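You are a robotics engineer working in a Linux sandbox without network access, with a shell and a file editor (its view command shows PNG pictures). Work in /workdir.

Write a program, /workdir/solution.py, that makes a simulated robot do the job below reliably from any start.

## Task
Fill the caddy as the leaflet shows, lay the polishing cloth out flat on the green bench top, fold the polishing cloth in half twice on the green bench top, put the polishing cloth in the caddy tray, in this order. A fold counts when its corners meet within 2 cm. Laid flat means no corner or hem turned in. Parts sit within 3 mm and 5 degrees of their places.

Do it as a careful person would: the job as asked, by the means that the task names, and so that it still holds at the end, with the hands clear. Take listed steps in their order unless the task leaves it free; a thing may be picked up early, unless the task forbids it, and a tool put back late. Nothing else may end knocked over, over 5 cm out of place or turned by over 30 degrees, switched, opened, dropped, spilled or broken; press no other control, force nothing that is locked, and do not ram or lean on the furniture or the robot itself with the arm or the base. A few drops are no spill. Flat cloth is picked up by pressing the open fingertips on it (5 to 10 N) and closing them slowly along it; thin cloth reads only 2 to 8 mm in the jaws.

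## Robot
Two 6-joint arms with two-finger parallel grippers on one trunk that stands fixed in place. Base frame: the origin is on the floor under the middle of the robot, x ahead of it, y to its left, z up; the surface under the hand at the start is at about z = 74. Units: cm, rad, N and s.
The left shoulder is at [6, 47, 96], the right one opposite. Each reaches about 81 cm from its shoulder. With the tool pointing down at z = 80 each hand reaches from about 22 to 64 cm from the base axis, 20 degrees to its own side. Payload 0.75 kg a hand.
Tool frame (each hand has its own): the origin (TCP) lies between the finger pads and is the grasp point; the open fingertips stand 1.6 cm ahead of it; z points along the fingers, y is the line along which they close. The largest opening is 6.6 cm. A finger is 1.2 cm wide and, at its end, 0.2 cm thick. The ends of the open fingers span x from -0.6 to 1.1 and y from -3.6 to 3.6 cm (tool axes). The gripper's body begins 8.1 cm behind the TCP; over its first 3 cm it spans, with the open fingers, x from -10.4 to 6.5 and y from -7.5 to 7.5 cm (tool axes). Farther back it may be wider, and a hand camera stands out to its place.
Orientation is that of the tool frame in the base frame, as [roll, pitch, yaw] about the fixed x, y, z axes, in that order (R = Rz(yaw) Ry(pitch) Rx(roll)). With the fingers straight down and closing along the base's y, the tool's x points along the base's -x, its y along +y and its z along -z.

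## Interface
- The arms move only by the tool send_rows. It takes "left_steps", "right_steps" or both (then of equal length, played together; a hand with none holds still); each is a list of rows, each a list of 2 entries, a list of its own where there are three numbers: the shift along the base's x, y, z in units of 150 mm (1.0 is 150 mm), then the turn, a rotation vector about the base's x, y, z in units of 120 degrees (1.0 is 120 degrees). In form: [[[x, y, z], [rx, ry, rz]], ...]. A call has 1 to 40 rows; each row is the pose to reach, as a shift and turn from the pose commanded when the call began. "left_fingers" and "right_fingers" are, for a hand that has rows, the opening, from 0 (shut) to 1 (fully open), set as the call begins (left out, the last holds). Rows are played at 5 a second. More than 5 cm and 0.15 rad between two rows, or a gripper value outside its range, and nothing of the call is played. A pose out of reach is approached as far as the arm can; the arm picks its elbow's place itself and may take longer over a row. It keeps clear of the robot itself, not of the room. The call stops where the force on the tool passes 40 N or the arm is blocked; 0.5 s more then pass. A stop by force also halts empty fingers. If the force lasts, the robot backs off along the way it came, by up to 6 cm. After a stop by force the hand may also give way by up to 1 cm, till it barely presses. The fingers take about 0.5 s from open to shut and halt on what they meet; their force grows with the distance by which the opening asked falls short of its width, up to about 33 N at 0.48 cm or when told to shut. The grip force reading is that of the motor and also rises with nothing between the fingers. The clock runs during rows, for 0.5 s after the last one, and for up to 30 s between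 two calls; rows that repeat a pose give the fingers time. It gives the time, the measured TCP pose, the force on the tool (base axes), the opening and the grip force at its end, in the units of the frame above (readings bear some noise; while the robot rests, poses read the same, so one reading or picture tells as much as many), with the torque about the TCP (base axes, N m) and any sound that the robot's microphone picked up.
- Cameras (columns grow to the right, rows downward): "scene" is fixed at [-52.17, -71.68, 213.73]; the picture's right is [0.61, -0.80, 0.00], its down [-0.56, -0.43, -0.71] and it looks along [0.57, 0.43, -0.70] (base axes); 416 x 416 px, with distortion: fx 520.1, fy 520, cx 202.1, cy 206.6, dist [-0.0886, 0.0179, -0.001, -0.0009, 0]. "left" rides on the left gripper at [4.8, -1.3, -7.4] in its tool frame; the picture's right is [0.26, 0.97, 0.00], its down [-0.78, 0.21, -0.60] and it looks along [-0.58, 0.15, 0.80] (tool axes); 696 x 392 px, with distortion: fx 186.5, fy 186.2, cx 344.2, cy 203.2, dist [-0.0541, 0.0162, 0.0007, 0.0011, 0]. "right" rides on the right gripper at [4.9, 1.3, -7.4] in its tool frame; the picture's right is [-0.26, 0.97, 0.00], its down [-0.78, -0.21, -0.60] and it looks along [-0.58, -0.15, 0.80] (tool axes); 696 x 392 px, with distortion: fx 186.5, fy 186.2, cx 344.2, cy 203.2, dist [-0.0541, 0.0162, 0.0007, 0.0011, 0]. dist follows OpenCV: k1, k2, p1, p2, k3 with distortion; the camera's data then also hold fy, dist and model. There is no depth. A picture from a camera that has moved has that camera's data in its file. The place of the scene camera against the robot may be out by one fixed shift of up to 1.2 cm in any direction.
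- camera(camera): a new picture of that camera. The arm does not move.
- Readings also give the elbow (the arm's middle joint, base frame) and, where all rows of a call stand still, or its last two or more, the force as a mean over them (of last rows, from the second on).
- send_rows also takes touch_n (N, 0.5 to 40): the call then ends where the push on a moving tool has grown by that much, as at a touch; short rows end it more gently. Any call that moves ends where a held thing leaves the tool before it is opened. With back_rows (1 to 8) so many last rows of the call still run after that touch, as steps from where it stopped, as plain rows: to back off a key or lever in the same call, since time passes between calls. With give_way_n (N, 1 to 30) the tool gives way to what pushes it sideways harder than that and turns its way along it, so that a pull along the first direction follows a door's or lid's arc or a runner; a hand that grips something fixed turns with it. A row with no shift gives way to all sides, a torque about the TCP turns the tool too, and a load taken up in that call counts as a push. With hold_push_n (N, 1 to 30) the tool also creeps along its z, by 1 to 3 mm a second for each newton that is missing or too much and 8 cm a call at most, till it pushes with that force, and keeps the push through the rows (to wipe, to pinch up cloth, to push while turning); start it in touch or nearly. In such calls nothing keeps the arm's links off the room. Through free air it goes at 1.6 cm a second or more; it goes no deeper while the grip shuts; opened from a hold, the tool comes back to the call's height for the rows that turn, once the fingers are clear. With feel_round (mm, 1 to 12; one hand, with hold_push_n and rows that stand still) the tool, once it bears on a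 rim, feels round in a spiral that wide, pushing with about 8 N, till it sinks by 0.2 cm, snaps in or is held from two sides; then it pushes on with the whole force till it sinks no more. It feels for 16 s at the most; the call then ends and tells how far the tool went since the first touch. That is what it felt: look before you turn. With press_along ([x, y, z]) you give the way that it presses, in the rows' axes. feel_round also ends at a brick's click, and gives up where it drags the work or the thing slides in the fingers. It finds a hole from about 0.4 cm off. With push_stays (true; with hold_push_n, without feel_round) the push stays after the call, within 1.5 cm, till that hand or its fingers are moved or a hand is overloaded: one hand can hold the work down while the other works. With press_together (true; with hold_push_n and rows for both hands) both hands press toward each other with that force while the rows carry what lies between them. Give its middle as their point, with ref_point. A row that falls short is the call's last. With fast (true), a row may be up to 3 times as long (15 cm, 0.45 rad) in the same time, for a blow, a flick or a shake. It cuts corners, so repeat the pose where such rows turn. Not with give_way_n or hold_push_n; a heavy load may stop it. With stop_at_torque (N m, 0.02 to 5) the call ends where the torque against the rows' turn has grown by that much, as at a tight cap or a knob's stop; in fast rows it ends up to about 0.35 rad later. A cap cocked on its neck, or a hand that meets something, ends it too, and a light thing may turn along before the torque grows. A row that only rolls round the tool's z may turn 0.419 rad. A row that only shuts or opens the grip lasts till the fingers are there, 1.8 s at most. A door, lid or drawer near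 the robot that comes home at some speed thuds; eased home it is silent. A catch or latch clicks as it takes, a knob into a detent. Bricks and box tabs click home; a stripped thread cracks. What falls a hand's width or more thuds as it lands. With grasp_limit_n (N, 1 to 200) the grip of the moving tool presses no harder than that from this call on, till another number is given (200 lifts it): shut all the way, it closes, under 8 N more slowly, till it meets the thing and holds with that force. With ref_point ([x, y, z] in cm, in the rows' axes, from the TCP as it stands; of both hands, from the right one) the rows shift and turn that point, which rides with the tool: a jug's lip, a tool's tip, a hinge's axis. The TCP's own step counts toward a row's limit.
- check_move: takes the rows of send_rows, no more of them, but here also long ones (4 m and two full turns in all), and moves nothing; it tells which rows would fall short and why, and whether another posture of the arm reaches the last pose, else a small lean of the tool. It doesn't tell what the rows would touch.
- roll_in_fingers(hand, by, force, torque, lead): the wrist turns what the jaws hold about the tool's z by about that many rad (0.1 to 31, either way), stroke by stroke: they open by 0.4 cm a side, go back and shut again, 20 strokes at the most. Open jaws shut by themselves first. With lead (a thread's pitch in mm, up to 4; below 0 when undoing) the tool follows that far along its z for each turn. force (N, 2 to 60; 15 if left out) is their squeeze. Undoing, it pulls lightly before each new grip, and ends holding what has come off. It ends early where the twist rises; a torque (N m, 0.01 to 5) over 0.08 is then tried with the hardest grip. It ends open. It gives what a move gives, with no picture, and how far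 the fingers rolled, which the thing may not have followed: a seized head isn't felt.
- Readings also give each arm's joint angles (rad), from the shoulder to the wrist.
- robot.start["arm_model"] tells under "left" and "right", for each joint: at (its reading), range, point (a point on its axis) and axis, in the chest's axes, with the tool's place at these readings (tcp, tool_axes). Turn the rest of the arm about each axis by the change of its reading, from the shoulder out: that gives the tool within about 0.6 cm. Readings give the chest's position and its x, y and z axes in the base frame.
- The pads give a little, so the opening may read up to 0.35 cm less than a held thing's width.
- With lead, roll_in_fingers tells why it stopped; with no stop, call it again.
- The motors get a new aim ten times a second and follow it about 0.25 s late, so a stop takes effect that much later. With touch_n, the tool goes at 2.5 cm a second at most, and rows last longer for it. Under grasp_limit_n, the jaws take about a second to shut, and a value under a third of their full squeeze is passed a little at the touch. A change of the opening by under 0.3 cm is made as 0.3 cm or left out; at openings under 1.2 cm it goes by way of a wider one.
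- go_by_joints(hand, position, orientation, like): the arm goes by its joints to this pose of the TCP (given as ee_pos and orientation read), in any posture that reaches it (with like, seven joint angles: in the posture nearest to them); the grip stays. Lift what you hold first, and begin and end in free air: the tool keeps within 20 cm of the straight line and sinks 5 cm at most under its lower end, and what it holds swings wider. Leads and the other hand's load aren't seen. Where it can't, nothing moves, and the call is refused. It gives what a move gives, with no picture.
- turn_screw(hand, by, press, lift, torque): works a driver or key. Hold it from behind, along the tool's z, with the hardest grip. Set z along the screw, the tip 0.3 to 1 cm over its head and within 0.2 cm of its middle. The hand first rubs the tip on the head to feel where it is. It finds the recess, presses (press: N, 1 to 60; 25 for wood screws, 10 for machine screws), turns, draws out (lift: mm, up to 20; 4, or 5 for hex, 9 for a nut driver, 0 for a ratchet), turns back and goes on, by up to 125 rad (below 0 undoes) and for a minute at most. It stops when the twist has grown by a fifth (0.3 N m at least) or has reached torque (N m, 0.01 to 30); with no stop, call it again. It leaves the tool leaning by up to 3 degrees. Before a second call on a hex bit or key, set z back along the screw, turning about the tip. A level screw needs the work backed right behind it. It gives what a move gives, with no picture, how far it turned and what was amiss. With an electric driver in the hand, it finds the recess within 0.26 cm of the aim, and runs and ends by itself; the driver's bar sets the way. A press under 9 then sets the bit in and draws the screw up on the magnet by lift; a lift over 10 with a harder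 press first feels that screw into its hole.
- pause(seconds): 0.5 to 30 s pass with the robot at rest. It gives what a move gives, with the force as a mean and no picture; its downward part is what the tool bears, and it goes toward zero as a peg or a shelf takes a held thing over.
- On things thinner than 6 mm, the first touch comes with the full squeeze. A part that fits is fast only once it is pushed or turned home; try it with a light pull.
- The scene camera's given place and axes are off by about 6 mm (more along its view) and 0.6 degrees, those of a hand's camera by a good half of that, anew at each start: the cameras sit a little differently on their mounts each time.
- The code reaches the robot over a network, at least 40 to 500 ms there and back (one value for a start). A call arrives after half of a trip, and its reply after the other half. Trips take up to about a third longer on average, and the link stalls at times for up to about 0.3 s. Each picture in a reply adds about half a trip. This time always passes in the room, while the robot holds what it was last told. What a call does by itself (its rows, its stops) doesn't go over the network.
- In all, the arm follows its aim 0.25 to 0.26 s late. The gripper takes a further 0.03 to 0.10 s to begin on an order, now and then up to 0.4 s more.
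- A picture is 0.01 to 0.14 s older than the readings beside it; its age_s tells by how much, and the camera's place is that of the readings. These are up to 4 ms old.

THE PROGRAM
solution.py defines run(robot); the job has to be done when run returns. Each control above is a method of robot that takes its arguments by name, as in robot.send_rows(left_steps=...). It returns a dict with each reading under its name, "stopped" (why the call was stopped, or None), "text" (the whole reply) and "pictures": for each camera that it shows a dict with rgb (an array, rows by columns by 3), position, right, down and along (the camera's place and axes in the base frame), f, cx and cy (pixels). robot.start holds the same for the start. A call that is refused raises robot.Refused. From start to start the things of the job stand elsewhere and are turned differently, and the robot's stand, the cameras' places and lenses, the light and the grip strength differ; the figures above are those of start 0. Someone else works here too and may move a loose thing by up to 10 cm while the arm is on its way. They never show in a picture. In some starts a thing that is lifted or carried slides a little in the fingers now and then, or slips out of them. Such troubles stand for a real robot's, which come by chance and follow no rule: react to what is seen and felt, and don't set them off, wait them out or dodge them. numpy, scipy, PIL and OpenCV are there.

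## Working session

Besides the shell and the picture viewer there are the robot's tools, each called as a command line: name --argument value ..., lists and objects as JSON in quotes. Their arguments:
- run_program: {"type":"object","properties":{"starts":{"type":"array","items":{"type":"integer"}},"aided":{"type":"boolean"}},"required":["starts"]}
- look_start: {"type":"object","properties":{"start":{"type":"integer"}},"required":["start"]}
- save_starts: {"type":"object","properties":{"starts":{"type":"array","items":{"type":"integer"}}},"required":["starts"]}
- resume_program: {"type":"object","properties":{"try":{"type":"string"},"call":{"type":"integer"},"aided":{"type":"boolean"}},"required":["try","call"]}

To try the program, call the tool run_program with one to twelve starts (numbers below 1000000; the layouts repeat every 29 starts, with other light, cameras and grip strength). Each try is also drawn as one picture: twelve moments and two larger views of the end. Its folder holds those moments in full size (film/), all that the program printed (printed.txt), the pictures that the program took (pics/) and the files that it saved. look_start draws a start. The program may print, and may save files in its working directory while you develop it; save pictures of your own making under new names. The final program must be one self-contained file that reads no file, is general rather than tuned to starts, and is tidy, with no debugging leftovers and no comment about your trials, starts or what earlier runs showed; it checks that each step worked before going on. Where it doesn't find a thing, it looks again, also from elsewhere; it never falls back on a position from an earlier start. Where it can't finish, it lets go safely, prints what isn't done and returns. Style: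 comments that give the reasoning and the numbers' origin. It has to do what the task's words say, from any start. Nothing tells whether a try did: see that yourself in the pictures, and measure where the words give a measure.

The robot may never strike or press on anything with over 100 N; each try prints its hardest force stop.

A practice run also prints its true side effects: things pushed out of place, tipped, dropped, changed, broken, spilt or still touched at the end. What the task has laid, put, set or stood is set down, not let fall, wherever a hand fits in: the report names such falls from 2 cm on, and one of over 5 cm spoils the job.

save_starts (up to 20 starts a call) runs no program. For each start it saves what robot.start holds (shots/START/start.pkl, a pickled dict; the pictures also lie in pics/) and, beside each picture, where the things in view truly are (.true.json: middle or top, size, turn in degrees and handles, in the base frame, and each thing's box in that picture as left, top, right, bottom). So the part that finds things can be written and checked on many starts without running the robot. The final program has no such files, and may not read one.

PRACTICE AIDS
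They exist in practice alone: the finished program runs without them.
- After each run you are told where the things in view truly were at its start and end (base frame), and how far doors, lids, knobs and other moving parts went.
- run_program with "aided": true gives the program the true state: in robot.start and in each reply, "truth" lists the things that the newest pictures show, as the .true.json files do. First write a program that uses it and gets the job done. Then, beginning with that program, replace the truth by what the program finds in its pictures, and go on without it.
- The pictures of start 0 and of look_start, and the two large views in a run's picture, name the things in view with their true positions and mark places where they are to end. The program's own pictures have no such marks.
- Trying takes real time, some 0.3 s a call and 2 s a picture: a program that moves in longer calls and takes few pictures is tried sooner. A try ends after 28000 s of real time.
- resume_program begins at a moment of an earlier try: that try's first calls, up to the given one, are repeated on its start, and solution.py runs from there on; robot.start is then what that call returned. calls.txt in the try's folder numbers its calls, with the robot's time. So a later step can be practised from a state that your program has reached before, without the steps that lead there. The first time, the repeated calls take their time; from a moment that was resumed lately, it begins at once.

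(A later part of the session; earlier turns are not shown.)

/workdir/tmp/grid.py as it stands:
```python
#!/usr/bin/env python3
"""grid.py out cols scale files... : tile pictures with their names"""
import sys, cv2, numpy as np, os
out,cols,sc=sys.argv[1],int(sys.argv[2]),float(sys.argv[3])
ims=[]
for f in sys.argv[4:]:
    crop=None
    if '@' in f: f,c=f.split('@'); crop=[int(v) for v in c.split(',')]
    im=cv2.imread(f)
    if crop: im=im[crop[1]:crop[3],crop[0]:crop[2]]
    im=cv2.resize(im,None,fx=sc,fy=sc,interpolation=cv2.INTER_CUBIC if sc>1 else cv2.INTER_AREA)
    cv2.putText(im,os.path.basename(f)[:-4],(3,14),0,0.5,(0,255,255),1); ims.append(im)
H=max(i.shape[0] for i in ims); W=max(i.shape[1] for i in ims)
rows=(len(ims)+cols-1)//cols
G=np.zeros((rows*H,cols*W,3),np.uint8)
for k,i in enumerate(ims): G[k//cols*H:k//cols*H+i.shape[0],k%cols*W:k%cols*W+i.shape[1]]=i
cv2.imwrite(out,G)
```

```bash
cd /workdir; cat src/g_work.py src/dbg.py tmp/x.py; sed -n '/^def main/,$p' runs/006_start4/solution.py
```

```text
# ---------------------------------------------------------------- getting to know the workplace

# Views as the point looked at (from the caddy's middle), the distance, the heading (degrees off
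# the bearing from the shoulder), the tilt and the roll. Those of the caddy differ in every joint,
# so that the calibration can tell the joints' errors apart.
CADDY_VIEWS = {
    "left": [((4, 0), 26, 0, 10, 0), ((4, 0), 22, 0, 28, 60), ((8, 0), 17, 0, 20, -70),
             ((4, 0), 22, -69, 25, 0), ((4, 0), 22, 57, 25, 0)],
    "right": [((4, 0), 38, 0, 50, 0), ((4, 0), 34, -17, 48, 60), ((4, 0), 34, 11, 48, -60)]}
BOARD_VIEWS = [((16, 16), 24, 12, 18, 0), ((10, 22), 23, -63, 25, 0), ((-9, 22), 23, -78, 15, 0),
               ((-9, 22), 23, 90, 20, 0), ((8, 24), 23, 65, 25, 0)]
WIDER_VIEWS = [((14, 38), 24, 30, 22, 0), ((-4, 42), 24, 0, 15, 0), ((-4, 40), 24, -70, 22, 0),
               ((20, 4), 22, 20, 30, 0), ((14, -20), 28, 0, 42, 0), ((-6, -22), 26, 0, 35, 0),
               ((-12, 4), 22, 60, 15, 0)]
ABOVE_ALL = BENCH_Z + 17              # the TCP is clear of every bottle at this height


class Workplace:
    """The rig, and what its cameras have found out about the arms and the bench."""

    def __init__(self, robot):
        self.rig = Rig(robot)
        self.left, self.right = self.rig.arms
        self.scene = None

    def go(self, arm, pose, opening=None, load=None, speed=20.0):
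        """Move through free air to the pose; load is the bottle in the hand."""
        balls = hand_balls(max(arm.width, opening or 0))
        if load:
            balls = np.vstack([balls, load.balls()])
        for _ in range(3):
            poses = self.scene.route(arm, pose, balls, load) if self.scene else [pose]
            stopped = self.rig.swing(arm, *poses, opening=opening, speed=speed, hold=2)
            # A row that falls short ends its call, but the way can be taken up from there.
            if stopped != "out of reach":
                break
        if stopped and norm(arm.pose[0] - pose[0]) > 1.5:
            raise Trouble(f"the {arm.name} hand was stopped on its way: {stopped}")

    def park(self, arm):
        """Bring a hand up and to its own side, out of the other's way."""
        self.go(arm, (arm.shoulder + [30, 8 * arm.side, 4], tool(0.25 * arm.side)))

    def views(self, arm, table):
        """The pictures from those of a table's views that the arm reaches, one at a time."""
        for (dx, dy), distance, turn, tilt, roll in table:
            target = at_height(self.scene.caddy[:2] + [dx, dy], BENCH_Z + 2)
            pose = aimed(target, distance, arm.bearing(target) + np.radians(turn), tilt, roll)
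            if arm.reaches(pose):
                self.go(arm, pose, opening=0, speed=24)
                yield self.rig.look(arm)

    def get_acquainted(self):
        """Find the caddy, calibrate both arms on it, then find the bottles."""
        pictures = self.rig.robot.start["pictures"]
        views = [View(pictures["scene"])] + [View(pictures[arm.name], arm) for arm in self.rig.arms]
        self.park(self.right)
        place, score = match_caddy(views)
        for y in (25, 5, 45):
            if score < 0.45:
                self.go(self.left, aimed([45, y, BENCH_Z], 30, self.left.bearing([45, y, 0]), 12), opening=0)
                views.append(self.rig.look(self.left))
                place, score = match_caddy(views)
        if score < 0.3:
            raise Trouble("the caddy was not found")
        self.scene = Scene(self.rig.arms, place)
        calibration = Calibration(self.rig.arms, place)
        views = self.calibrate(self.left, calibration) + list(self.views(self.left, BOARD_VIEWS))
        self.park(self.left)
        self.calibrate(self.right, calibration)
        self.park(self.right)
        for view in views:
            view.refresh()
        self.find_bottles(views)

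    def calibrate(self, arm, calibration):
        views, used = [], 0
        for view in self.views(arm, CADDY_VIEWS[arm.name] * 2):
            views.append(view)
            used += calibration.add(view)
            self.scene.caddy = calibration.place
            if used == len(CADDY_VIEWS[arm.name]):
                break
        if used < 2:
            raise Trouble(f"the {arm.name} camera didn't make out the caddy")
        return views

    def caddy_in(self, view, reaches, spread):
        """The caddy's origin and rotation as this view shows them, and how many edge points fit."""
        (p, axes), _, count = register(view, self.scene.caddy, reaches, spread, self.scene.known())
        rot = view.pose[1] @ axes.T
        say("  count", count)
        return view.pose[0] - rot @ p, rot, count

    def look_again(self):
        """Find everything anew, after something has turned out not to be where it was."""
        scene = self.scene
        views = list(self.views(self.left, CADDY_VIEWS["left"][:1]))
        scene.caddy = match_caddy(views + [self.rig.look()])[0]
        views += self.views(self.left, CADDY_VIEWS["left"][1:])
        scene.caddy = match_caddy(views)[0]
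        for bottle in scene.bottles:
            bottle.base = scene.hole(bottle) if bottle.seated else None
        poses = [self.caddy_in(view, (8, 5, 3, 2.5), (1.0, 0.03)) for view in views]
        places = [[*p[:2], heading(rot[:, 0])] for p, rot, count in poses if count >= 35]
        if not places:
            raise Trouble("the caddy was not found again")
        scene.caddy = np.median(places, axis=0)
        self.find_bottles(views + list(self.views(self.left, BOARD_VIEWS)))

    def find_bottles(self, views):
        """Find the bottles in the views, with more views and farther afield if one is missing."""
        scene = self.scene
        scene.find_furniture(views)
        for bottle in scene.bottles:
            bottle.base, bottle.axis = scene.hole(bottle), UP
            bottle.seated = bottle.seated and bottle.sits_in_hole(views)
            bottle.base = bottle.base if bottle.seated else None
        for span, least in (((-16, 45), 0.5), ((-42, 60), 0.3)):
            # The white stick is the hardest to tell, so the others are ruled out first.
            missing = sorted((b for b in scene.bottles if b.base is None), key=lambda b: b.colour is None)
            if missing and least < 0.5:
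                views = views + list(self.views(self.left, WIDER_VIEWS))
            for bottle in missing:
                if bottle.search(views, np.arange(20, 80, 0.9), scene.caddy[1] + np.arange(*span, 0.9)) < least:
                    bottle.base = None
                else:
                    bottle.straighten()
import pickle, time
RANGE=[[-3.05433,3.05433],[-1.81514,1.22173],[0,0],[0.03491,3.10669],[-3.05433,3.05433],[-1.8326,2.19911],[-3.05433,3.05433]]
MODEL={'left':{'point':[0,[6,47,0]],'range':RANGE},'right':{'point':[0,[6,-47,0]],'range':RANGE}}
class Spy:
    """development only: logs every call"""
    def __init__(s,robot): s._r=robot; s.start=dict(robot.start); s.start.setdefault('arm_model',MODEL); s.start.setdefault('chest position',[0,0,96]); s.Refused=robot.Refused; s.log=[]; s.last=robot.start; s.t=0; s.n=0
    def __getattr__(s,name):
        f=getattr(s._r,name)
        def call(**k):
            r=f(**k); s.last=r; s.t=r.get('time_s',s.t)
            d={a:b for a,b in r.items() if a!='pictures'}; d.update(call=name,args=k,n=len(s.log)+1)
            if name=='camera': d['pic']={a:b for a,b in r['pictures'][k['camera']].items() if a!='rgb'}
            s.log.append(d); s.n=len(s.log); return r
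        return call
    def truth(s,name):
        for d in s.log[::-1]+[s.start]:
            for t in d.get('truth') or []:
                if name in t['name']: return t
    def save(s): pickle.dump(s.log,open('log.pkl','wb'))
LOG=open('log.txt','w')
def _f(x): return np.round(x,2).tolist() if isinstance(x,(np.ndarray,float,np.floating)) else [_f(y) for y in x] if isinstance(x,(list,tuple)) else x
def say(*a):
    print(*[_f(x) for x in a],file=LOG,flush=True)
def run(robot):
    spy=Spy(robot)
    try: main(spy)
    except Exception:
        import traceback; say(traceback.format_exc()); print('EXC',traceback.format_exc()[-200:])
    finally: spy.save()
KEY=dict(oil='oil',wax='wax',lube='lubricant',gloss='gloss',string='cleaner')
def true_of(f,b):
    """estimated middle less the true one, both in the caddy's frame"""
    r=f.rig.robot; t=r.truth(KEY[b.name]); c=r.truth('care caddy')
    if not t or not c: return ''
    o,R=caddy_pose(f.scene.caddy); true=(np.array(t['centre'])-[*c['centre'][:2],74])@rot_z(np.radians(c['yaw']+90))
    return f"err {np.round((b.at(b.height/2)-o)@R-true,2).tolist()} tilt {t['tilt']}/{np.degrees(np.arccos(b.axis[2])):.1f}"

class Abort(Exception): pass
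NTROUBLE=[0,3]
def abort_check():
    NTROUBLE[0]+=1
    if NTROUBLE[0]>=NTROUBLE[1]: raise Abort('too many troubles')
def true_corners(f):
    r=f.rig.robot; t=r.truth('polishing'); c=r.truth('care caddy')
    if not t or not c: return None,None
    if 'frame' not in r.__dict__: r.frame=(f.scene.caddy.copy(),np.array([*c['centre'][:2],74]),rot_z(np.radians(c['yaw']+90)))
    return in_caddy(r.frame[0],(np.array(t['own_corners'])-r.frame[1])@r.frame[2]),t
def true_cloth(f):
    C,t=true_corners(f)
    return '' if C is None else f"T{(C-[0,0,74]).round(1).tolist()} open {t['lies_open']} top {t['top_z']}".replace(', ',',')
def true_tip(f,p):
    C,t=true_corners(f)
    if C is None: return ''
    i=norm((C-p)[:,:2]).argmin(); return f"c{i} {(p-C[i])[:2].round(1).tolist()}"
def dump(f,O,tag):
    """top view of a survey"""
    half,sc=25,6; m=np.array([45,f.edge-17]); n=2*half*sc; a=half-np.arange(n)/sc
    cells=grid(m[0]+a,m[1]+a,74.1); im=np.zeros((n,n,3),np.float32)
    for v in O.views[::-1]:
        u=v.project(cells); k=sample(v.free,u)>.99; im[k]=sample(v.rgb,u)[k]
    px=lambda p:(int((m[1]+half-p[1])*sc),int((m[0]+half-p[0])*sc))
    for p,h in zip(O.points[::3],O.hidden[::3]): cv2.circle(im,px(p),0,(255,0,0) if h else (0,0,255))
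    for d,t,i,_ in O.corners()[:5]: cv2.putText(im,f'{d:.1f}',px(t-1.5*i),0,.4,(0,0,0))
    C=true_corners(f)[0]
    for k,c in enumerate([] if C is None else C): cv2.circle(im,px(c),3+k,(255,0,255) if c[2]<74.4 else (255,255,255))
    cv2.putText(im,f'{START} {f.rig.robot.n} {tag}',(2,12),0,.45,(255,255,255))
    cv2.imwrite(f'top_{f.rig.robot.n:04d}.png',np.clip(im,0,255).astype(np.uint8)[...,::-1])
import os
START=int(os.getcwd().split('start')[-1].split('_')[0]) if 'start' in os.getcwd() else 0
import os
START=int(os.getcwd().split('start')[-1].split('_')[0]) if 'start' in os.getcwd() else 0
D=np.radians
def quick(robot):
    """calibration only"""
    w=Workplace(robot); pictures=robot.start['pictures']
    views=[View(pictures['scene'])]+[View(pictures[a.name],a) for a in w.rig.arms]; w.park(w.right)
    place,score=match_caddy(views); w.scene=Scene(w.rig.arms,place); c=Calibration(w.rig.arms,place)
    w.calibrate(w.left,c); w.park(w.left); w.calibrate(w.right,c); w.scene.front=24.8
    pickle.dump(([(a.offsets,a.mount) for a in w.rig.arms],w.scene.caddy,None,None,24.8),open('cal.pkl','wb'))
    return w
def corners(w,tag=''):
    r=w.rig.robot; t=r.truth('polishing'); c=r.truth('care caddy')['centre']
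    C=in_caddy(w.scene.caddy,np.array(t['own_corners'])-[c[0],c[1],74]); say('  T',tag,r.n,round(r.t),C.round(1).tolist(),t['lies_open'],t['top_z']); return C,t
Z=[[[0,0,0],[0,0,0]]]
def main(robot):
    g=Rig(robot); L,R=g.left,g.right
    def cl(c='scene'):
        robot.camera(camera=c); t=robot.truth('polishing'); say('   ',len(robot.log),c,t['own_corners'],t['lies_open'],t['top_z']); return t
    def mv(a,pose,how='move',**k):
        s=getattr(g,how)(a,pose,**k); say(len(robot.log),robot.t,a.name,how,pose[0],'err',a.pose[0]-pose[0],np.degrees(vector_of(a.pose[1]@pose[1].T)),'w',a.width,a.grip,s)
    def st(a,pose):
        for i in range(3):
            g.play({a:a.follow([pose])},hold=1); say('     settle',a.pose[0]-pose[0],np.degrees(vector_of(a.pose[1]@pose[1].T)))
    t=cl(); m=np.array(t['centre']); cy=robot.truth('care caddy')['centre'][1]
    mv(R,(at_height(m,88),tool(0.3)),opening=6.6); st(R,(at_height(m,88),tool(0.3)))
    mv(R,(at_height(m,76.3),tool(0.3)),free=False,speed=8); g.jaws(R,0,5); say('w',R.width,R.grip)
    H=np.array([44,cy-27.,0])
    mv(R,(at_height(m,100),tool(0.3,D(20))))
    mv(R,(at_height(H,122),tool(R.bearing(H),D(60))),'swing',hold=8)
    def take(a,k,depth,into):
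        for it in range(2):
            C=np.array(cl()['own_corners']); p=C[k]+into*depth; Rt=tool(a.bearing(p),D(75))
            mv(a,(p-Rt[:,2]*(14 if it==0 else 6),Rt),'swing' if it==0 else 'move',opening=6.6); cl(a.name)
        mv(a,(p+Rt[:,2]*0.3,Rt),speed=8); st(a,(p+Rt[:,2]*0.3,Rt)); cl(a.name); g.jaws(a,0,5); say('w',a.width,a.grip); cl(a.name)
    C=np.array(cl()['own_corners']); k=C[:,2].argmin()
    mv(R,(R.goal[0]+UP*(90-C[k,2]),R.goal[1]),'swing',hold=5)
    take(L,k,2.0,UP)
    p=R.goal[0]; q=L.goal[0]
    g.play({L:L.swing((at_height(H,108)+[0,8,0],tool(L.bearing(H),D(65)))),R:R.swing((at_height(H,112)+[0,-10,0],tool(R.bearing(H),D(60))))})
    g.jaws(R,6.6); mv(R,(R.goal[0]-flat(R.bearing(H))*14,R.goal[1]),'swing')
    mv(L,(at_height(H,124),tool(L.bearing(H),D(60))),'swing',hold=10)
    C=np.array(cl()['own_corners']); cl('right')
    j=min([(k+1)%4,(k+3)%4],key=lambda j:(C[j]-C[k])@flat(R.bearing(H)))
    take(R,j,1.5,unit(C.mean(0)-C[j]))
    mid=np.array([52,cy-35,108.]); u=flat(D(105))
    def both(mid,half,tilt,speed=12):
        g.play({a:a.swing((mid+u*half*a.side,tool(a.bearing(mid+u*half*a.side),D(tilt))),speed=speed) for a in g.arms},hold=2); say('both',L.pose[0],R.pose[0],L.width,R.width,L.force,R.force)
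    mid=np.array([48,cy-34,110.])
    both(mid,12.5,65); cl(); cl('right')
    both(np.array([53,cy-32,102.]),12.5,70); cl()
    both(np.array([42,cy-35,88.]),12.5,50)
    both(np.array([32,cy-37,77.]),12.5,25); cl()
    g.jaws(L,4); g.jaws(R,4)
    g.play({a:a.line((a.goal[0]+[-2,2*a.side,1],a.goal[1]),(a.goal[0]+[-2,6*a.side,15],a.goal[1])) for a in g.arms})
    mv(L,(np.array([35,30,100.]),tool(0)),'swing'); mv(R,(np.array([42,cy-34,105.]),tool(0,D(-25))),'swing',opening=0); cl('right'); cl()
```

```bash
cd /workdir; P=runs/006_start4/pics; python3 tmp/grid.py tmp/v.png 3 0.8 $P/015_scene.png $P/017_left.png $P/020_left.png $P/026_left.png $P/028_left.png $P/035_scene.png $P/036_right.png $P/039_right.png $P/042_right.png; cat src/b_view.py; sed -n 1,200p src/e_scene.py
```

```text
# ---------------------------------------------------------------- pictures

BENCH_GREEN = (0.89, 1.0, 0.85)       # the bench's red, green and blue in an average picture


def finger_hull(grow=0.0):
    """Corners of one finger in tool axes, with y measured outward from its inner face.

    A wedge with a round hump on the camera's side, triangulated from the hand cameras.
    """
    hump = [(2.0 + 0.9 * np.cos(a), y, -5.1 + 0.9 * np.sin(a))
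            for a in np.radians([-40, 0, 30, 60, 90]) for y in (0.0, 2.5)]
    rest = [(x, y, TIP) for x in (-0.6, 0.9) for y in (0.0, 0.25)] + [
        (x, y, z) for x, z in ((-2.0, -5.6), (2.2, -6.6), (0.0, -7.5)) for y in (0.0, 2.6)]
    corners = np.array(hump + rest)
    return corners + grow * np.sign(corners - [0.2, 0.1, -3.0])


def colours_of(rgb):
    """Hue in degrees, saturation from 0 to 1 and value from 0 to 255, with the cast taken out.

    The bench is in every picture, so its green serves as the reference for the white balance.
    """
    smooth = cv2.GaussianBlur(rgb, (0, 0), 0.7)
    hue, sat, val = cv2.split(cv2.cvtColor(smooth, cv2.COLOR_RGB2HSV))
    bench = (hue > 62) & (hue < 170) & (sat > 0.08) & (sat < 0.3) & (val > 90) & (val < 240)
    if bench.sum() > 3000:
        smooth *= np.median(smooth[bench][:, 1:2] / smooth[bench], axis=0) * np.float32(BENCH_GREEN)
    return cv2.split(cv2.cvtColor(smooth, cv2.COLOR_RGB2HSV))


def ramp(values, zero, one):
    return np.clip((values - zero) / (one - zero), 0, 1)


class View:
    """One picture, and where its camera truly was as far as the calibration knows."""

    def __init__(self, picture, arm=None):
        self.rgb = np.asarray(picture["rgb"], np.float32)
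        self.size = np.array(self.rgb.shape[1::-1])
        self.focal = np.array([picture["f"], picture.get("fy", picture["f"])], float)
        self.centre = np.array([picture["cx"], picture["cy"]], float)
        self.dist = np.array(picture.get("dist", np.zeros(5)), float)
        self.arm = arm
        self.pose = given_pose(picture)
        self.hue, self.sat, self.val = colours_of(self.rgb)
        self.cache = {}
        self.free = np.ones(self.rgb.shape[:2], np.float32)      # 0 where the fingers hide things
        if arm:
            self.q, self.width = arm.q.copy(), arm.width
            self.refresh()

    def refresh(self):
        """Take up the arm's present calibration."""
        self.pose = self.arm.camera(self.q)
        p, rot = self.arm.forward(self.q + self.arm.offsets)
        self.free[:], self.cache = 1, {}
        for side in (1, -1):
            corners = p + ((finger_hull(0.12) + [0, self.width / 2, 0]) * [1, side, 1]) @ rot.T
            # Points along the edges too, as the corners next to the lens leave the picture.
            shares = np.linspace(0, 1, 12)[:, None, None, None]
            pixels = self.project(corners * shares + corners[:, None] * (1 - shares), spread=20)
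            pixels = pixels[pixels[..., 0] > -9e3]
            cv2.fillConvexPoly(self.free, cv2.convexHull(pixels.astype(np.int32)), 0)

    def project(self, points, pose=None, spread=6.0):
        """Pixels of points; far outside for those behind the camera or beyond its lens model."""
        p, rot = pose or self.pose
        c = (np.asarray(points, float) - p) @ rot
        x, y = np.moveaxis(c[..., :2] / np.maximum(c[..., 2:], 1e-3), -1, 0)
        r2 = x * x + y * y
        k1, k2, p1, p2, _ = self.dist
        gain = 1 + k1 * np.minimum(r2, 6) + k2 * np.minimum(r2, 6) ** 2
        pixels = np.stack([x * gain + 2 * p1 * x * y + p2 * (r2 + 2 * x * x),
                           y * gain + 2 * p2 * x * y + p1 * (r2 + 2 * y * y)], -1)
        pixels = pixels * self.focal + self.centre
        pixels[(r2 > spread) | (c[..., 2] < 0.3)] = -1e4
        return pixels

    def rays(self, pixels):
        pixels = np.asarray(pixels, float)
        lens = np.array([[self.focal[0], 0, self.centre[0]], [0, self.focal[1], self.centre[1]],
                         [0, 0, 1]])
        xy = cv2.undistortPointsIter(pixels.reshape(-1, 1, 2), lens, self.dist, None, None,
                                     (3, 30, 1e-6)).reshape(-1, 2)
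        return unit(np.c_[xy, np.ones(len(xy))] @ self.pose[1].T).reshape(*pixels.shape[:-1], 3)

    def on_level(self, pixels, z):
        """Where the pixels' rays meet the level z."""
        rays = self.rays(pixels)
        return self.pose[0] + rays * ((z - self.pose[0][2]) / np.minimum(rays[..., 2:], -1e-3))

    def hue_near(self, hue, within):
        """1 for pixels within so many degrees of a hue, falling to 0 at half as many again."""
        return ramp(np.abs(wrap(self.hue - hue, 360)), 1.5 * within, within)

    def bench(self):
        return self.hue_near(108, 36) * ramp(self.sat, 0.05, 0.09) * ramp(self.sat, 0.38, 0.3)


def sample(image, pixels):
    """The image at these pixels, interpolated; 0 outside it."""
    flat_list = np.asarray(pixels, np.float32).reshape(-1, 2)
    padded = np.vstack([flat_list, np.zeros((-len(flat_list) % 256 or 256, 2), np.float32)])
    values = cv2.remap(image, padded.reshape(-1, 256, 2), None, cv2.INTER_LINEAR)
    tail = image.shape[2:]
    return values.reshape(-1, *tail)[:len(flat_list)].reshape(*np.shape(pixels)[:-1], *tail)


def grid(xs, ys, z):
    return np.stack(np.broadcast_arrays(xs[:, None], ys[None, :], z), -1)


def edge_normals(view, points, tangents, outward, pose=None):
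    """Pixels of points on an outline, and the outward unit normals there in the picture."""
    pixels = view.project(points, pose)
    along = unit(view.project(points + 0.05 * tangents, pose) - pixels)
    normals = np.c_[-along[:, 1], along[:, 0]]
    flip = np.sign(((view.project(points + 0.05 * outward, pose) - pixels) * normals).sum(1))
    return pixels, normals * flip[:, None]


def strongest_peak(strength, allowed, steps, reach):
    """For each row, the offset and height of the best peak within reach, nearer ones favoured."""
    peak = (strength >= np.roll(strength, 1, 1)) & (strength >= np.roll(strength, -1, 1))
    score = np.where(peak & allowed & (np.abs(steps) <= reach),
                     strength * np.exp(-0.5 * (steps / reach) ** 2), 0)
    rows, i = np.arange(len(score)), np.clip(score.argmax(1), 1, len(steps) - 2)
    before, at, after = (strength[rows, i + k] for k in (-1, 0, 1))
    fine = 0.5 * (before - after) / np.minimum(before - 2 * at + after, -1e-6)
    return steps[i] + np.clip(fine, -1, 1) * (steps[1] - steps[0]), score[rows, i]


def match_shape(votes, xs, ys, pattern, reach, yaws, near=None):
    """The place (x, y, yaw) where a shape fits best into maps of votes, and its mean vote.

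    pattern(x, y) gives a weight map for each map of votes, in the shape's own frame, out to
    reach cm. With near, only places within 5 cm of it count.
    """
    cells = np.arange(-reach, reach + 0.01, xs[1] - xs[0])
    best = (None, -np.inf)
    for yaw in yaws:
        weights = pattern(*np.moveaxis(grid(cells, cells, 0.0) @ rot_z(yaw), -1, 0)[:2])
        score = sum(cv2.filter2D(v, -1, w.astype(np.float32), borderType=cv2.BORDER_CONSTANT)
                    for v, w in zip(votes, weights)) / sum(w.sum() for w in weights)
        if near is not None:
            score[np.hypot(xs[:, None] - near[0], ys - near[1]) > 5] = -np.inf
        i, j = np.unravel_index(score.argmax(), score.shape)
        if score[i, j] > best[1]:
            best = (np.array([xs[i], ys[j], yaw]), score[i, j])
    return best


def votes_from_above(views, kinds, xs, ys, z):
    """For each kind of colour, a map of the level z: +1 for each view that shows it, else -1."""
    total = 0
    for view in views:
        maps = (2 * np.dstack(kinds(view)) - 1) * (view.free * (view.val > 35))[..., None]
        total = total + sample(maps.astype(np.float32), view.project(grid(xs, ys, z)))
    return cv2.split(total)


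# ---------------------------------------------------------------- what stands in the way

BOARD_HALF, BOARD_TOP = np.array([16.0, 5.0]), 1.2
LEAFLET_HALF, LEAFLET_HEIGHT, LEAFLET_DEPTH = 21.0, 26.5, 13.4      # an A3 sheet leaning back


def hand_balls(opening):
    """The hand as balls in tool axes: rows of x, y, z and radius."""
    balls = []
    for z in (TIP, 0.8, 0.0, -1.0, -2.2, -3.5, -5.0, -6.5):        # the fingers' wedges
        back = TIP - z
        xs = np.linspace(-0.6 - 0.195 * back, min(0.9 + 0.3 * back, 2.9), 3)
        balls += [(x, side * (opening / 2 + y), z, 0.0) for x in xs for side in (1, -1)
                  for y in (0.0, min(0.25 + 0.37 * back, 2.6))]
    # The body as the robot's description gives it, the camera's housing and the wrist.
    balls += [(x, y, -8.7, 1.0) for x in np.linspace(-9.8, 5.9, 9) for y in np.linspace(-6.9, 6.9, 8)]
    balls += [(x, y, -11.0, 1.0) for x in (-9.8, 5.9) for y in np.linspace(-6.9, 6.9, 8)]
    balls += [(5.8, y, -7.0, 1.2) for y in (-3.0, -1.0, 1.0, 3.0)]
    return np.array(balls + [(0, 0, z, 4.5) for z in (-13, -17, -21)])


class Scene:
    """Where the caddy, the board, the leaflet and the bottles are, and how to keep clear of them."""

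    def __init__(self, arms, caddy):
        self.arms, self.caddy = arms, caddy
        self.board = self.leaflet = self.front = None
        self.bottles = [Bottle(name, self) for name in BOTTLES]

    def find_furniture(self, views):
        """Find the bench's front edge, the board beside the caddy and the leaflet behind it."""
        xs, ys = np.arange(10, 95, 0.5), self.caddy[1] + np.arange(-45, 60, 0.5)

        def board(x, y):
            outside = np.maximum(np.abs(x) - BOARD_HALF[0], np.abs(y) - BOARD_HALF[1])
            return outside < 0, 2.0 * ((outside > 0.3) & (outside < 2))

        def leaflet(x, y):
            within = np.abs(y) < LEAFLET_HALF
            return (within & (x > 0.2) & (x < 1.8),
                    within & (x < -0.2) & (x > -1.8) | ~within & (np.abs(y) < 24) & (np.abs(x + 0.5) < 1.5))

        def paper(view):
            return ramp(view.sat, 0.3, 0.22) * ramp(view.val, 140, 170) * (1 - view.bench()), view.bench()

        votes = votes_from_above(views, lambda view: (wood(view), view.bench()), xs, ys, BENCH_Z + BOARD_TOP)
        votes[0][self.caddy_distance(grid(xs, ys, BENCH_Z)) < 0.5] = -1
        place, score = match_shape(votes, xs, ys, board, 20, np.radians(np.arange(-44, 45, 2)))
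        self.board = place if score > 0.8 else None
        votes = votes_from_above(views, paper, xs, ys, BENCH_Z)
        # The front edge is where the green begins.
        green = np.tanh(votes[1][xs < self.caddy[0]] / 2).mean(1)
        self.front = xs[np.cumsum(green + 0.2).argmin()] + 0.25
        place, score = match_shape([np.tanh(v / 2) for v in votes], xs, ys, leaflet, 25,
                                   np.radians(np.arange(-44, 45, 2)))
        self.leaflet = place if score > 0.25 else None

    def caddy_distance(self, points):
        origin, rot = caddy_pose(self.caddy)
        p = (points - origin) @ rot
        whole = box_distance(np.concatenate([np.abs(p[..., :2]) - CADDY_HALF, p[..., 2:] - CADDY_TOP], -1))
        inner = CADDY_HALF - CADDY_WALL
        in_tray = np.minimum.reduce([p[..., 0] + inner[0], BLOCK_X - p[..., 0], inner[1] - np.abs(p[..., 1])])
        over_tray = np.minimum(np.hypot(in_tray, np.maximum(p[..., 2] - CADDY_TOP, 0)), p[..., 2] - CADDY_FLOOR)
        return np.where(in_tray > 0, over_tray, whole)

    def hole(self, bottle):
        """Where the bottle's base belongs."""
        return in_caddy(self.caddy, (HOLE_X, HOLES[bottle.name][0], CADDY_FLOOR))

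    def move_caddy(self, place):
        self.caddy = place
        for bottle in self.bottles:
            if bottle.seated:
                bottle.base = self.hole(bottle)

    def known(self, but=None):
        return [b for b in self.bottles if b is not but and b.base is not None]

    def distance(self, points, skip=None, caddy=True):
        """From points to the nearest thing, with one bottle left out."""
        out = [points[..., 2] - BENCH_Z] + ([self.caddy_distance(points)] if caddy else [])
        for arm in self.arms:         # the robot's platform and the arms' feet, from the pictures
            p = points - arm.shoulder
            out += [box_distance(np.stack([p[..., 0] - 11.5, p[..., 2] + 12.5], -1)),
                    box_distance(np.stack([norm(p[..., :2]) - 8.5, p[..., 2] - 4.0], -1))]
        if self.board is not None:
            p = (points - at_height(self.board, BENCH_Z)) @ rot_z(self.board[2])
            out.append(box_distance(np.concatenate(
                [np.abs(p[..., :2]) - BOARD_HALF - 0.15, p[..., 2:] - BOARD_TOP], -1)))
        if self.leaflet is not None:
            x, y, z = np.moveaxis((points - at_height(self.leaflet, BENCH_Z)) @ rot_z(self.leaflet[2]), -1, 0)
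            front = (z * LEAFLET_DEPTH - x * LEAFLET_HEIGHT) / np.hypot(LEAFLET_DEPTH, LEAFLET_HEIGHT)
            out.append(box_distance(np.stack([front, np.abs(y) - LEAFLET_HALF - 0.5, z - LEAFLET_HEIGHT], -1)))
        out += [bottle.distance(points) for bottle in self.known(skip)]
        return np.minimum.reduce(out)

    def clearance(self, poses, balls, skip=None):
        """For each tool pose, the least gap between the balls that ride on it and the scene."""
        points = np.array([p + balls[:, :3] @ rot.T for p, rot in poses])
        return (self.distance(points, skip) - balls[:, 3]).min(1)

    def uncovered(self, view, but):
        """1 for the pixels that show neither the fingers nor a known bottle other than but."""
        mask = view.free.copy()
        for bottle in self.known(but):
            pixels = view.project(bottle.rims())
            if pixels.min() > -9e3:
                cv2.fillConvexPoly(mask, cv2.convexHull(pixels.astype(np.int32)), 0)
        return mask

    @staticmethod
    def raised(arm, pose, height):
        """The pose so much higher, and nearer as far as need be: higher up the arm reaches less far."""
        p = pose[0] + UP * height
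        for _ in range(15):
            if arm.reaches((p, pose[1])):
                break
            p = p - flat(arm.bearing(p))
        return p, pose[1]

    def route(self, arm, goal, balls, skip=None):
        """Poses that lead the arm to the goal clear of things: straight if so, else over them."""
        ends = min(self.clearance([arm.pose, goal], balls, skip).min(), 1.5)
        best = (-np.inf, [goal])
        for first, last in ((0, 0), (0, 4), (4, 0), (4, 4), (9, 4), (4, 9), (9, 9), (14, 9), (14, 14), (19, 19)):
            poses = [self.raised(arm, pose, height)
                     for pose, height in ((arm.pose, first), (goal, last)) if height] + [goal]
            try:
                path = np.array([arm.angles] + arm.swing(*poses, speed=8))
            except Trouble:
                continue
            gaps = self.clearance([arm.forward(q) for q in path], balls, skip)
            # Near the ends the gap can't be wider than it is there; on the way it should be 2 cm.
            way = np.array([arm.forward(q)[0] for q in path])
            away = np.minimum(norm(way - way[0]), norm(way - way[-1]))
            short = (gaps - np.minimum(2.0, ends - 0.25 + 0.3 * away)).min()
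            if short >= 0:
                return poses
            best = max(best, (short, poses), key=lambda b: b[0])
        return best[1]
```

View /workdir/tmp/v.png

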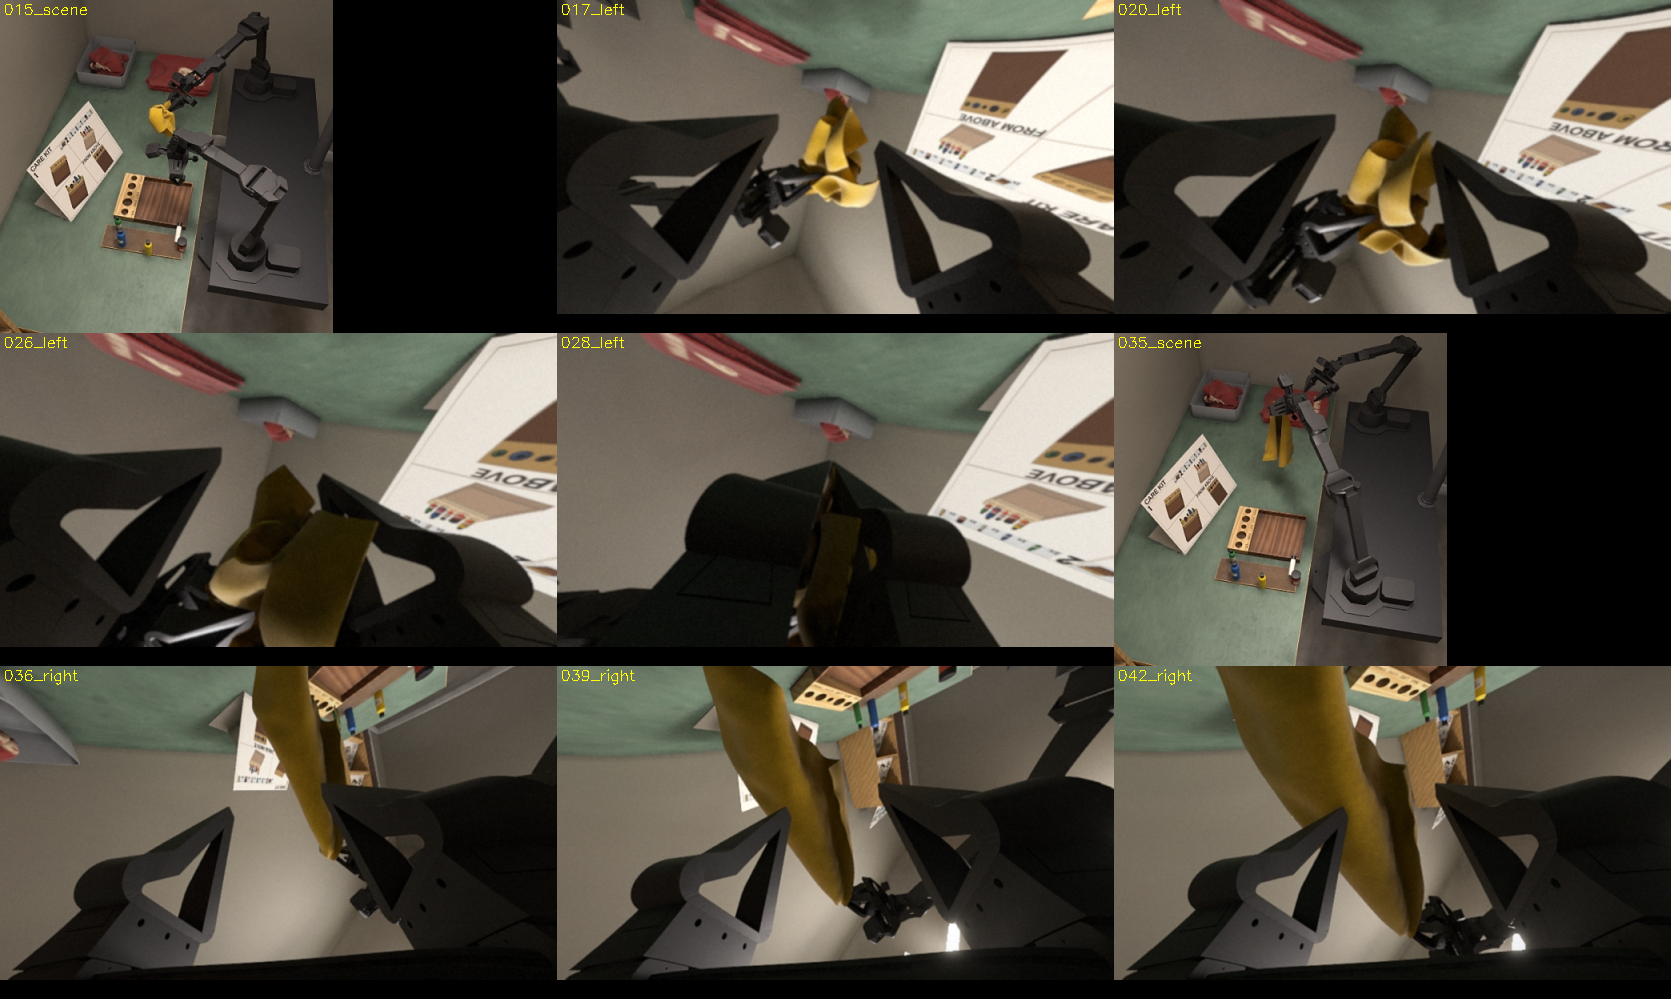

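```bash
cd /workdir; sed -n '/LOOK spread 109/,$p' runs/016_start431/log.txt | cut -c1-210; ls runs/016_start431/pics | grep png | tail -14 | tr '\n' ' '; cat tmp/pics.py
```

```text
LOOK spread 109 240.8 3 0.94 [28.14, 31.21, 31.16, 31.21] 0.6100000143051147 T[[26.2,-27.8,0.1],[27.1,3.3,0.1],[55.8,4.4,0.7],[57.0,-26.7,0.2]] open 0.95 top 75.7
  between left 111 [-0.4, 0.8] [0.0, 0.6] [0.8299999833106995, 0.9200000166893005] [41.82, 3.77, 74.1]
  between right 113 [-0.4, 0.4] [-0.2, 0.4] [0.949999988079071, 0.9300000071525574] [41.74, -27.7, 74.1]
  pressed [[[0.03, -0.07, 0.09], 9.5], [[0.08, 0.02, 0.12], 13.4]]
  shut [[[0.06, -0.31, 0.09], 0.25, 22.8], [[-0.0, 0.16, 0.15], 0.28, 11.5]]
  up [0.23, 0.25] 263.0
  hang [-87.0, 93.0] 28.58 T[[48.9,-28.9,1.5],[50.5,1.9,1.5],[49.2,3.3,5.1],[49.9,-26.7,1.8]] open 0.13 top 92.2
  laid T[[44.7,-29.0,0.1],[46.5,2.4,0.1],[43.3,4.0,0.8],[44.9,-27.0,0.4]] open 0.5 top 76.7
LOOK fold1 129 286.3 2 0.51 [15.76, 31.52, 15.44, 33.12] 1.75 T[[44.7,-29.0,0.1],[46.4,2.4,0.1],[43.2,3.9,0.8],[44.8,-27.0,0.4]] open 0.53 top 75.5
  hover right 131 [-0.4, 0.6] 0.9599999785423279 yaw [-2.0, 0.0, 0.0] c0 [-7.7, 0.1]
  pressed [[[-0.07, -0.01, 0.2], 7.5]]
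  shut [[[-0.13, 0.29, 0.23], 0.21, 24.2]]
  up [0.18] 300.8
  end 140 [0.92, -1.6] 0.8700000047683716 T[[47.4,-23.1,0.1],[46.5,0.7,0.1],[44.5,1.1,0.7],[43.2,-13.8,9.2]] open 0.38 top 84.4
  placed T[[47.5,-16.6,0.1],[46.6,0.7,0.1],[44.7,1.2,0.7],[44.8,-2.7,3.0]] open 0.31 top 77.0
LOOK fold2 146 317.4 1 0.3 [13.47, 14.74, 21.54, 23.13] 3.8399999141693115 T[[47.5,-16.7,0.1],[46.5,0.7,0.1],[44.7,1.2,0.7],[45.5,-2.2,2.6]] open 0.31 top 77.0
  hover left 149 [0.0, 0.8] 0.8100000023841858 yaw [-82.0, 4.0, 23.0] c3 [-14.7, -3.5]
  pressed [[[0.14, -0.11, 0.31], 10.0]]
  shut [[[0.45, -0.3, 0.29], 0.51, 2.5]]
  up [0.23] 344.8
  over tray T[[44.7,1.2,0.1],[44.7,25.0,4.2],[48.1,27.6,7.6],[43.1,10.7,0.7]] open 0.18 top 94.1
  placed T[[47.7,1.7,0.1],[41.1,26.4,0.7],[43.3,29.9,1.1],[42.8,10.9,0.7]] open 0.27 top 80.4
END 166 363.1 T[[47.7,1.7,0.1],[41.1,26.4,0.7],[43.3,29.9,1.1],[42.8,10.9,0.7]] open 0.28 top 80.4
108_right.png 133_right.png 135_right.png 137_right.png 139_left.png 142_right.png 158_right.png 160_right.png 162_right.png 172_right.png 179_right.png 182_left.png 195_scene.png 200_left.png import sys; sys.path.insert(0,'/workdir/tmp')
from dev import *
# pics.py cols scale crop run:n,n,n ...
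ims=[]; sc=float(sys.argv[2]); x0,y0,x1,y1=map(int,sys.argv[3].split(','))
for a in sys.argv[4:]:
    d,ns=a.split(':'); d='/workdir/runs/'+d; L=pickle.load(open(d+'/log.pkl','rb'))
    F={c:[f for f in sorted(glob.glob(d+f'/pics/*_{c}.png')) if not os.path.basename(f).startswith('000_')] for c in('left','right','scene')}
    M={e['n']:F[e['args']['camera']].pop(0) for e in L if e['call']=='camera' and F[e['args']['camera']]}
    for n in ns.split(','):
        im=np.array(Image.open(M[int(n)]).convert('RGB')); im=im if 'scene' in M[int(n)] else im[y0:y1,x0:x1]
        im=cv2.resize(im,None,fx=sc,fy=sc,interpolation=cv2.INTER_CUBIC); cv2.putText(im,d[-3:]+' '+n,(3,14),0,.5,(255,255,255)); ims.append(im)
show(ims,int(sys.argv[1]))
```

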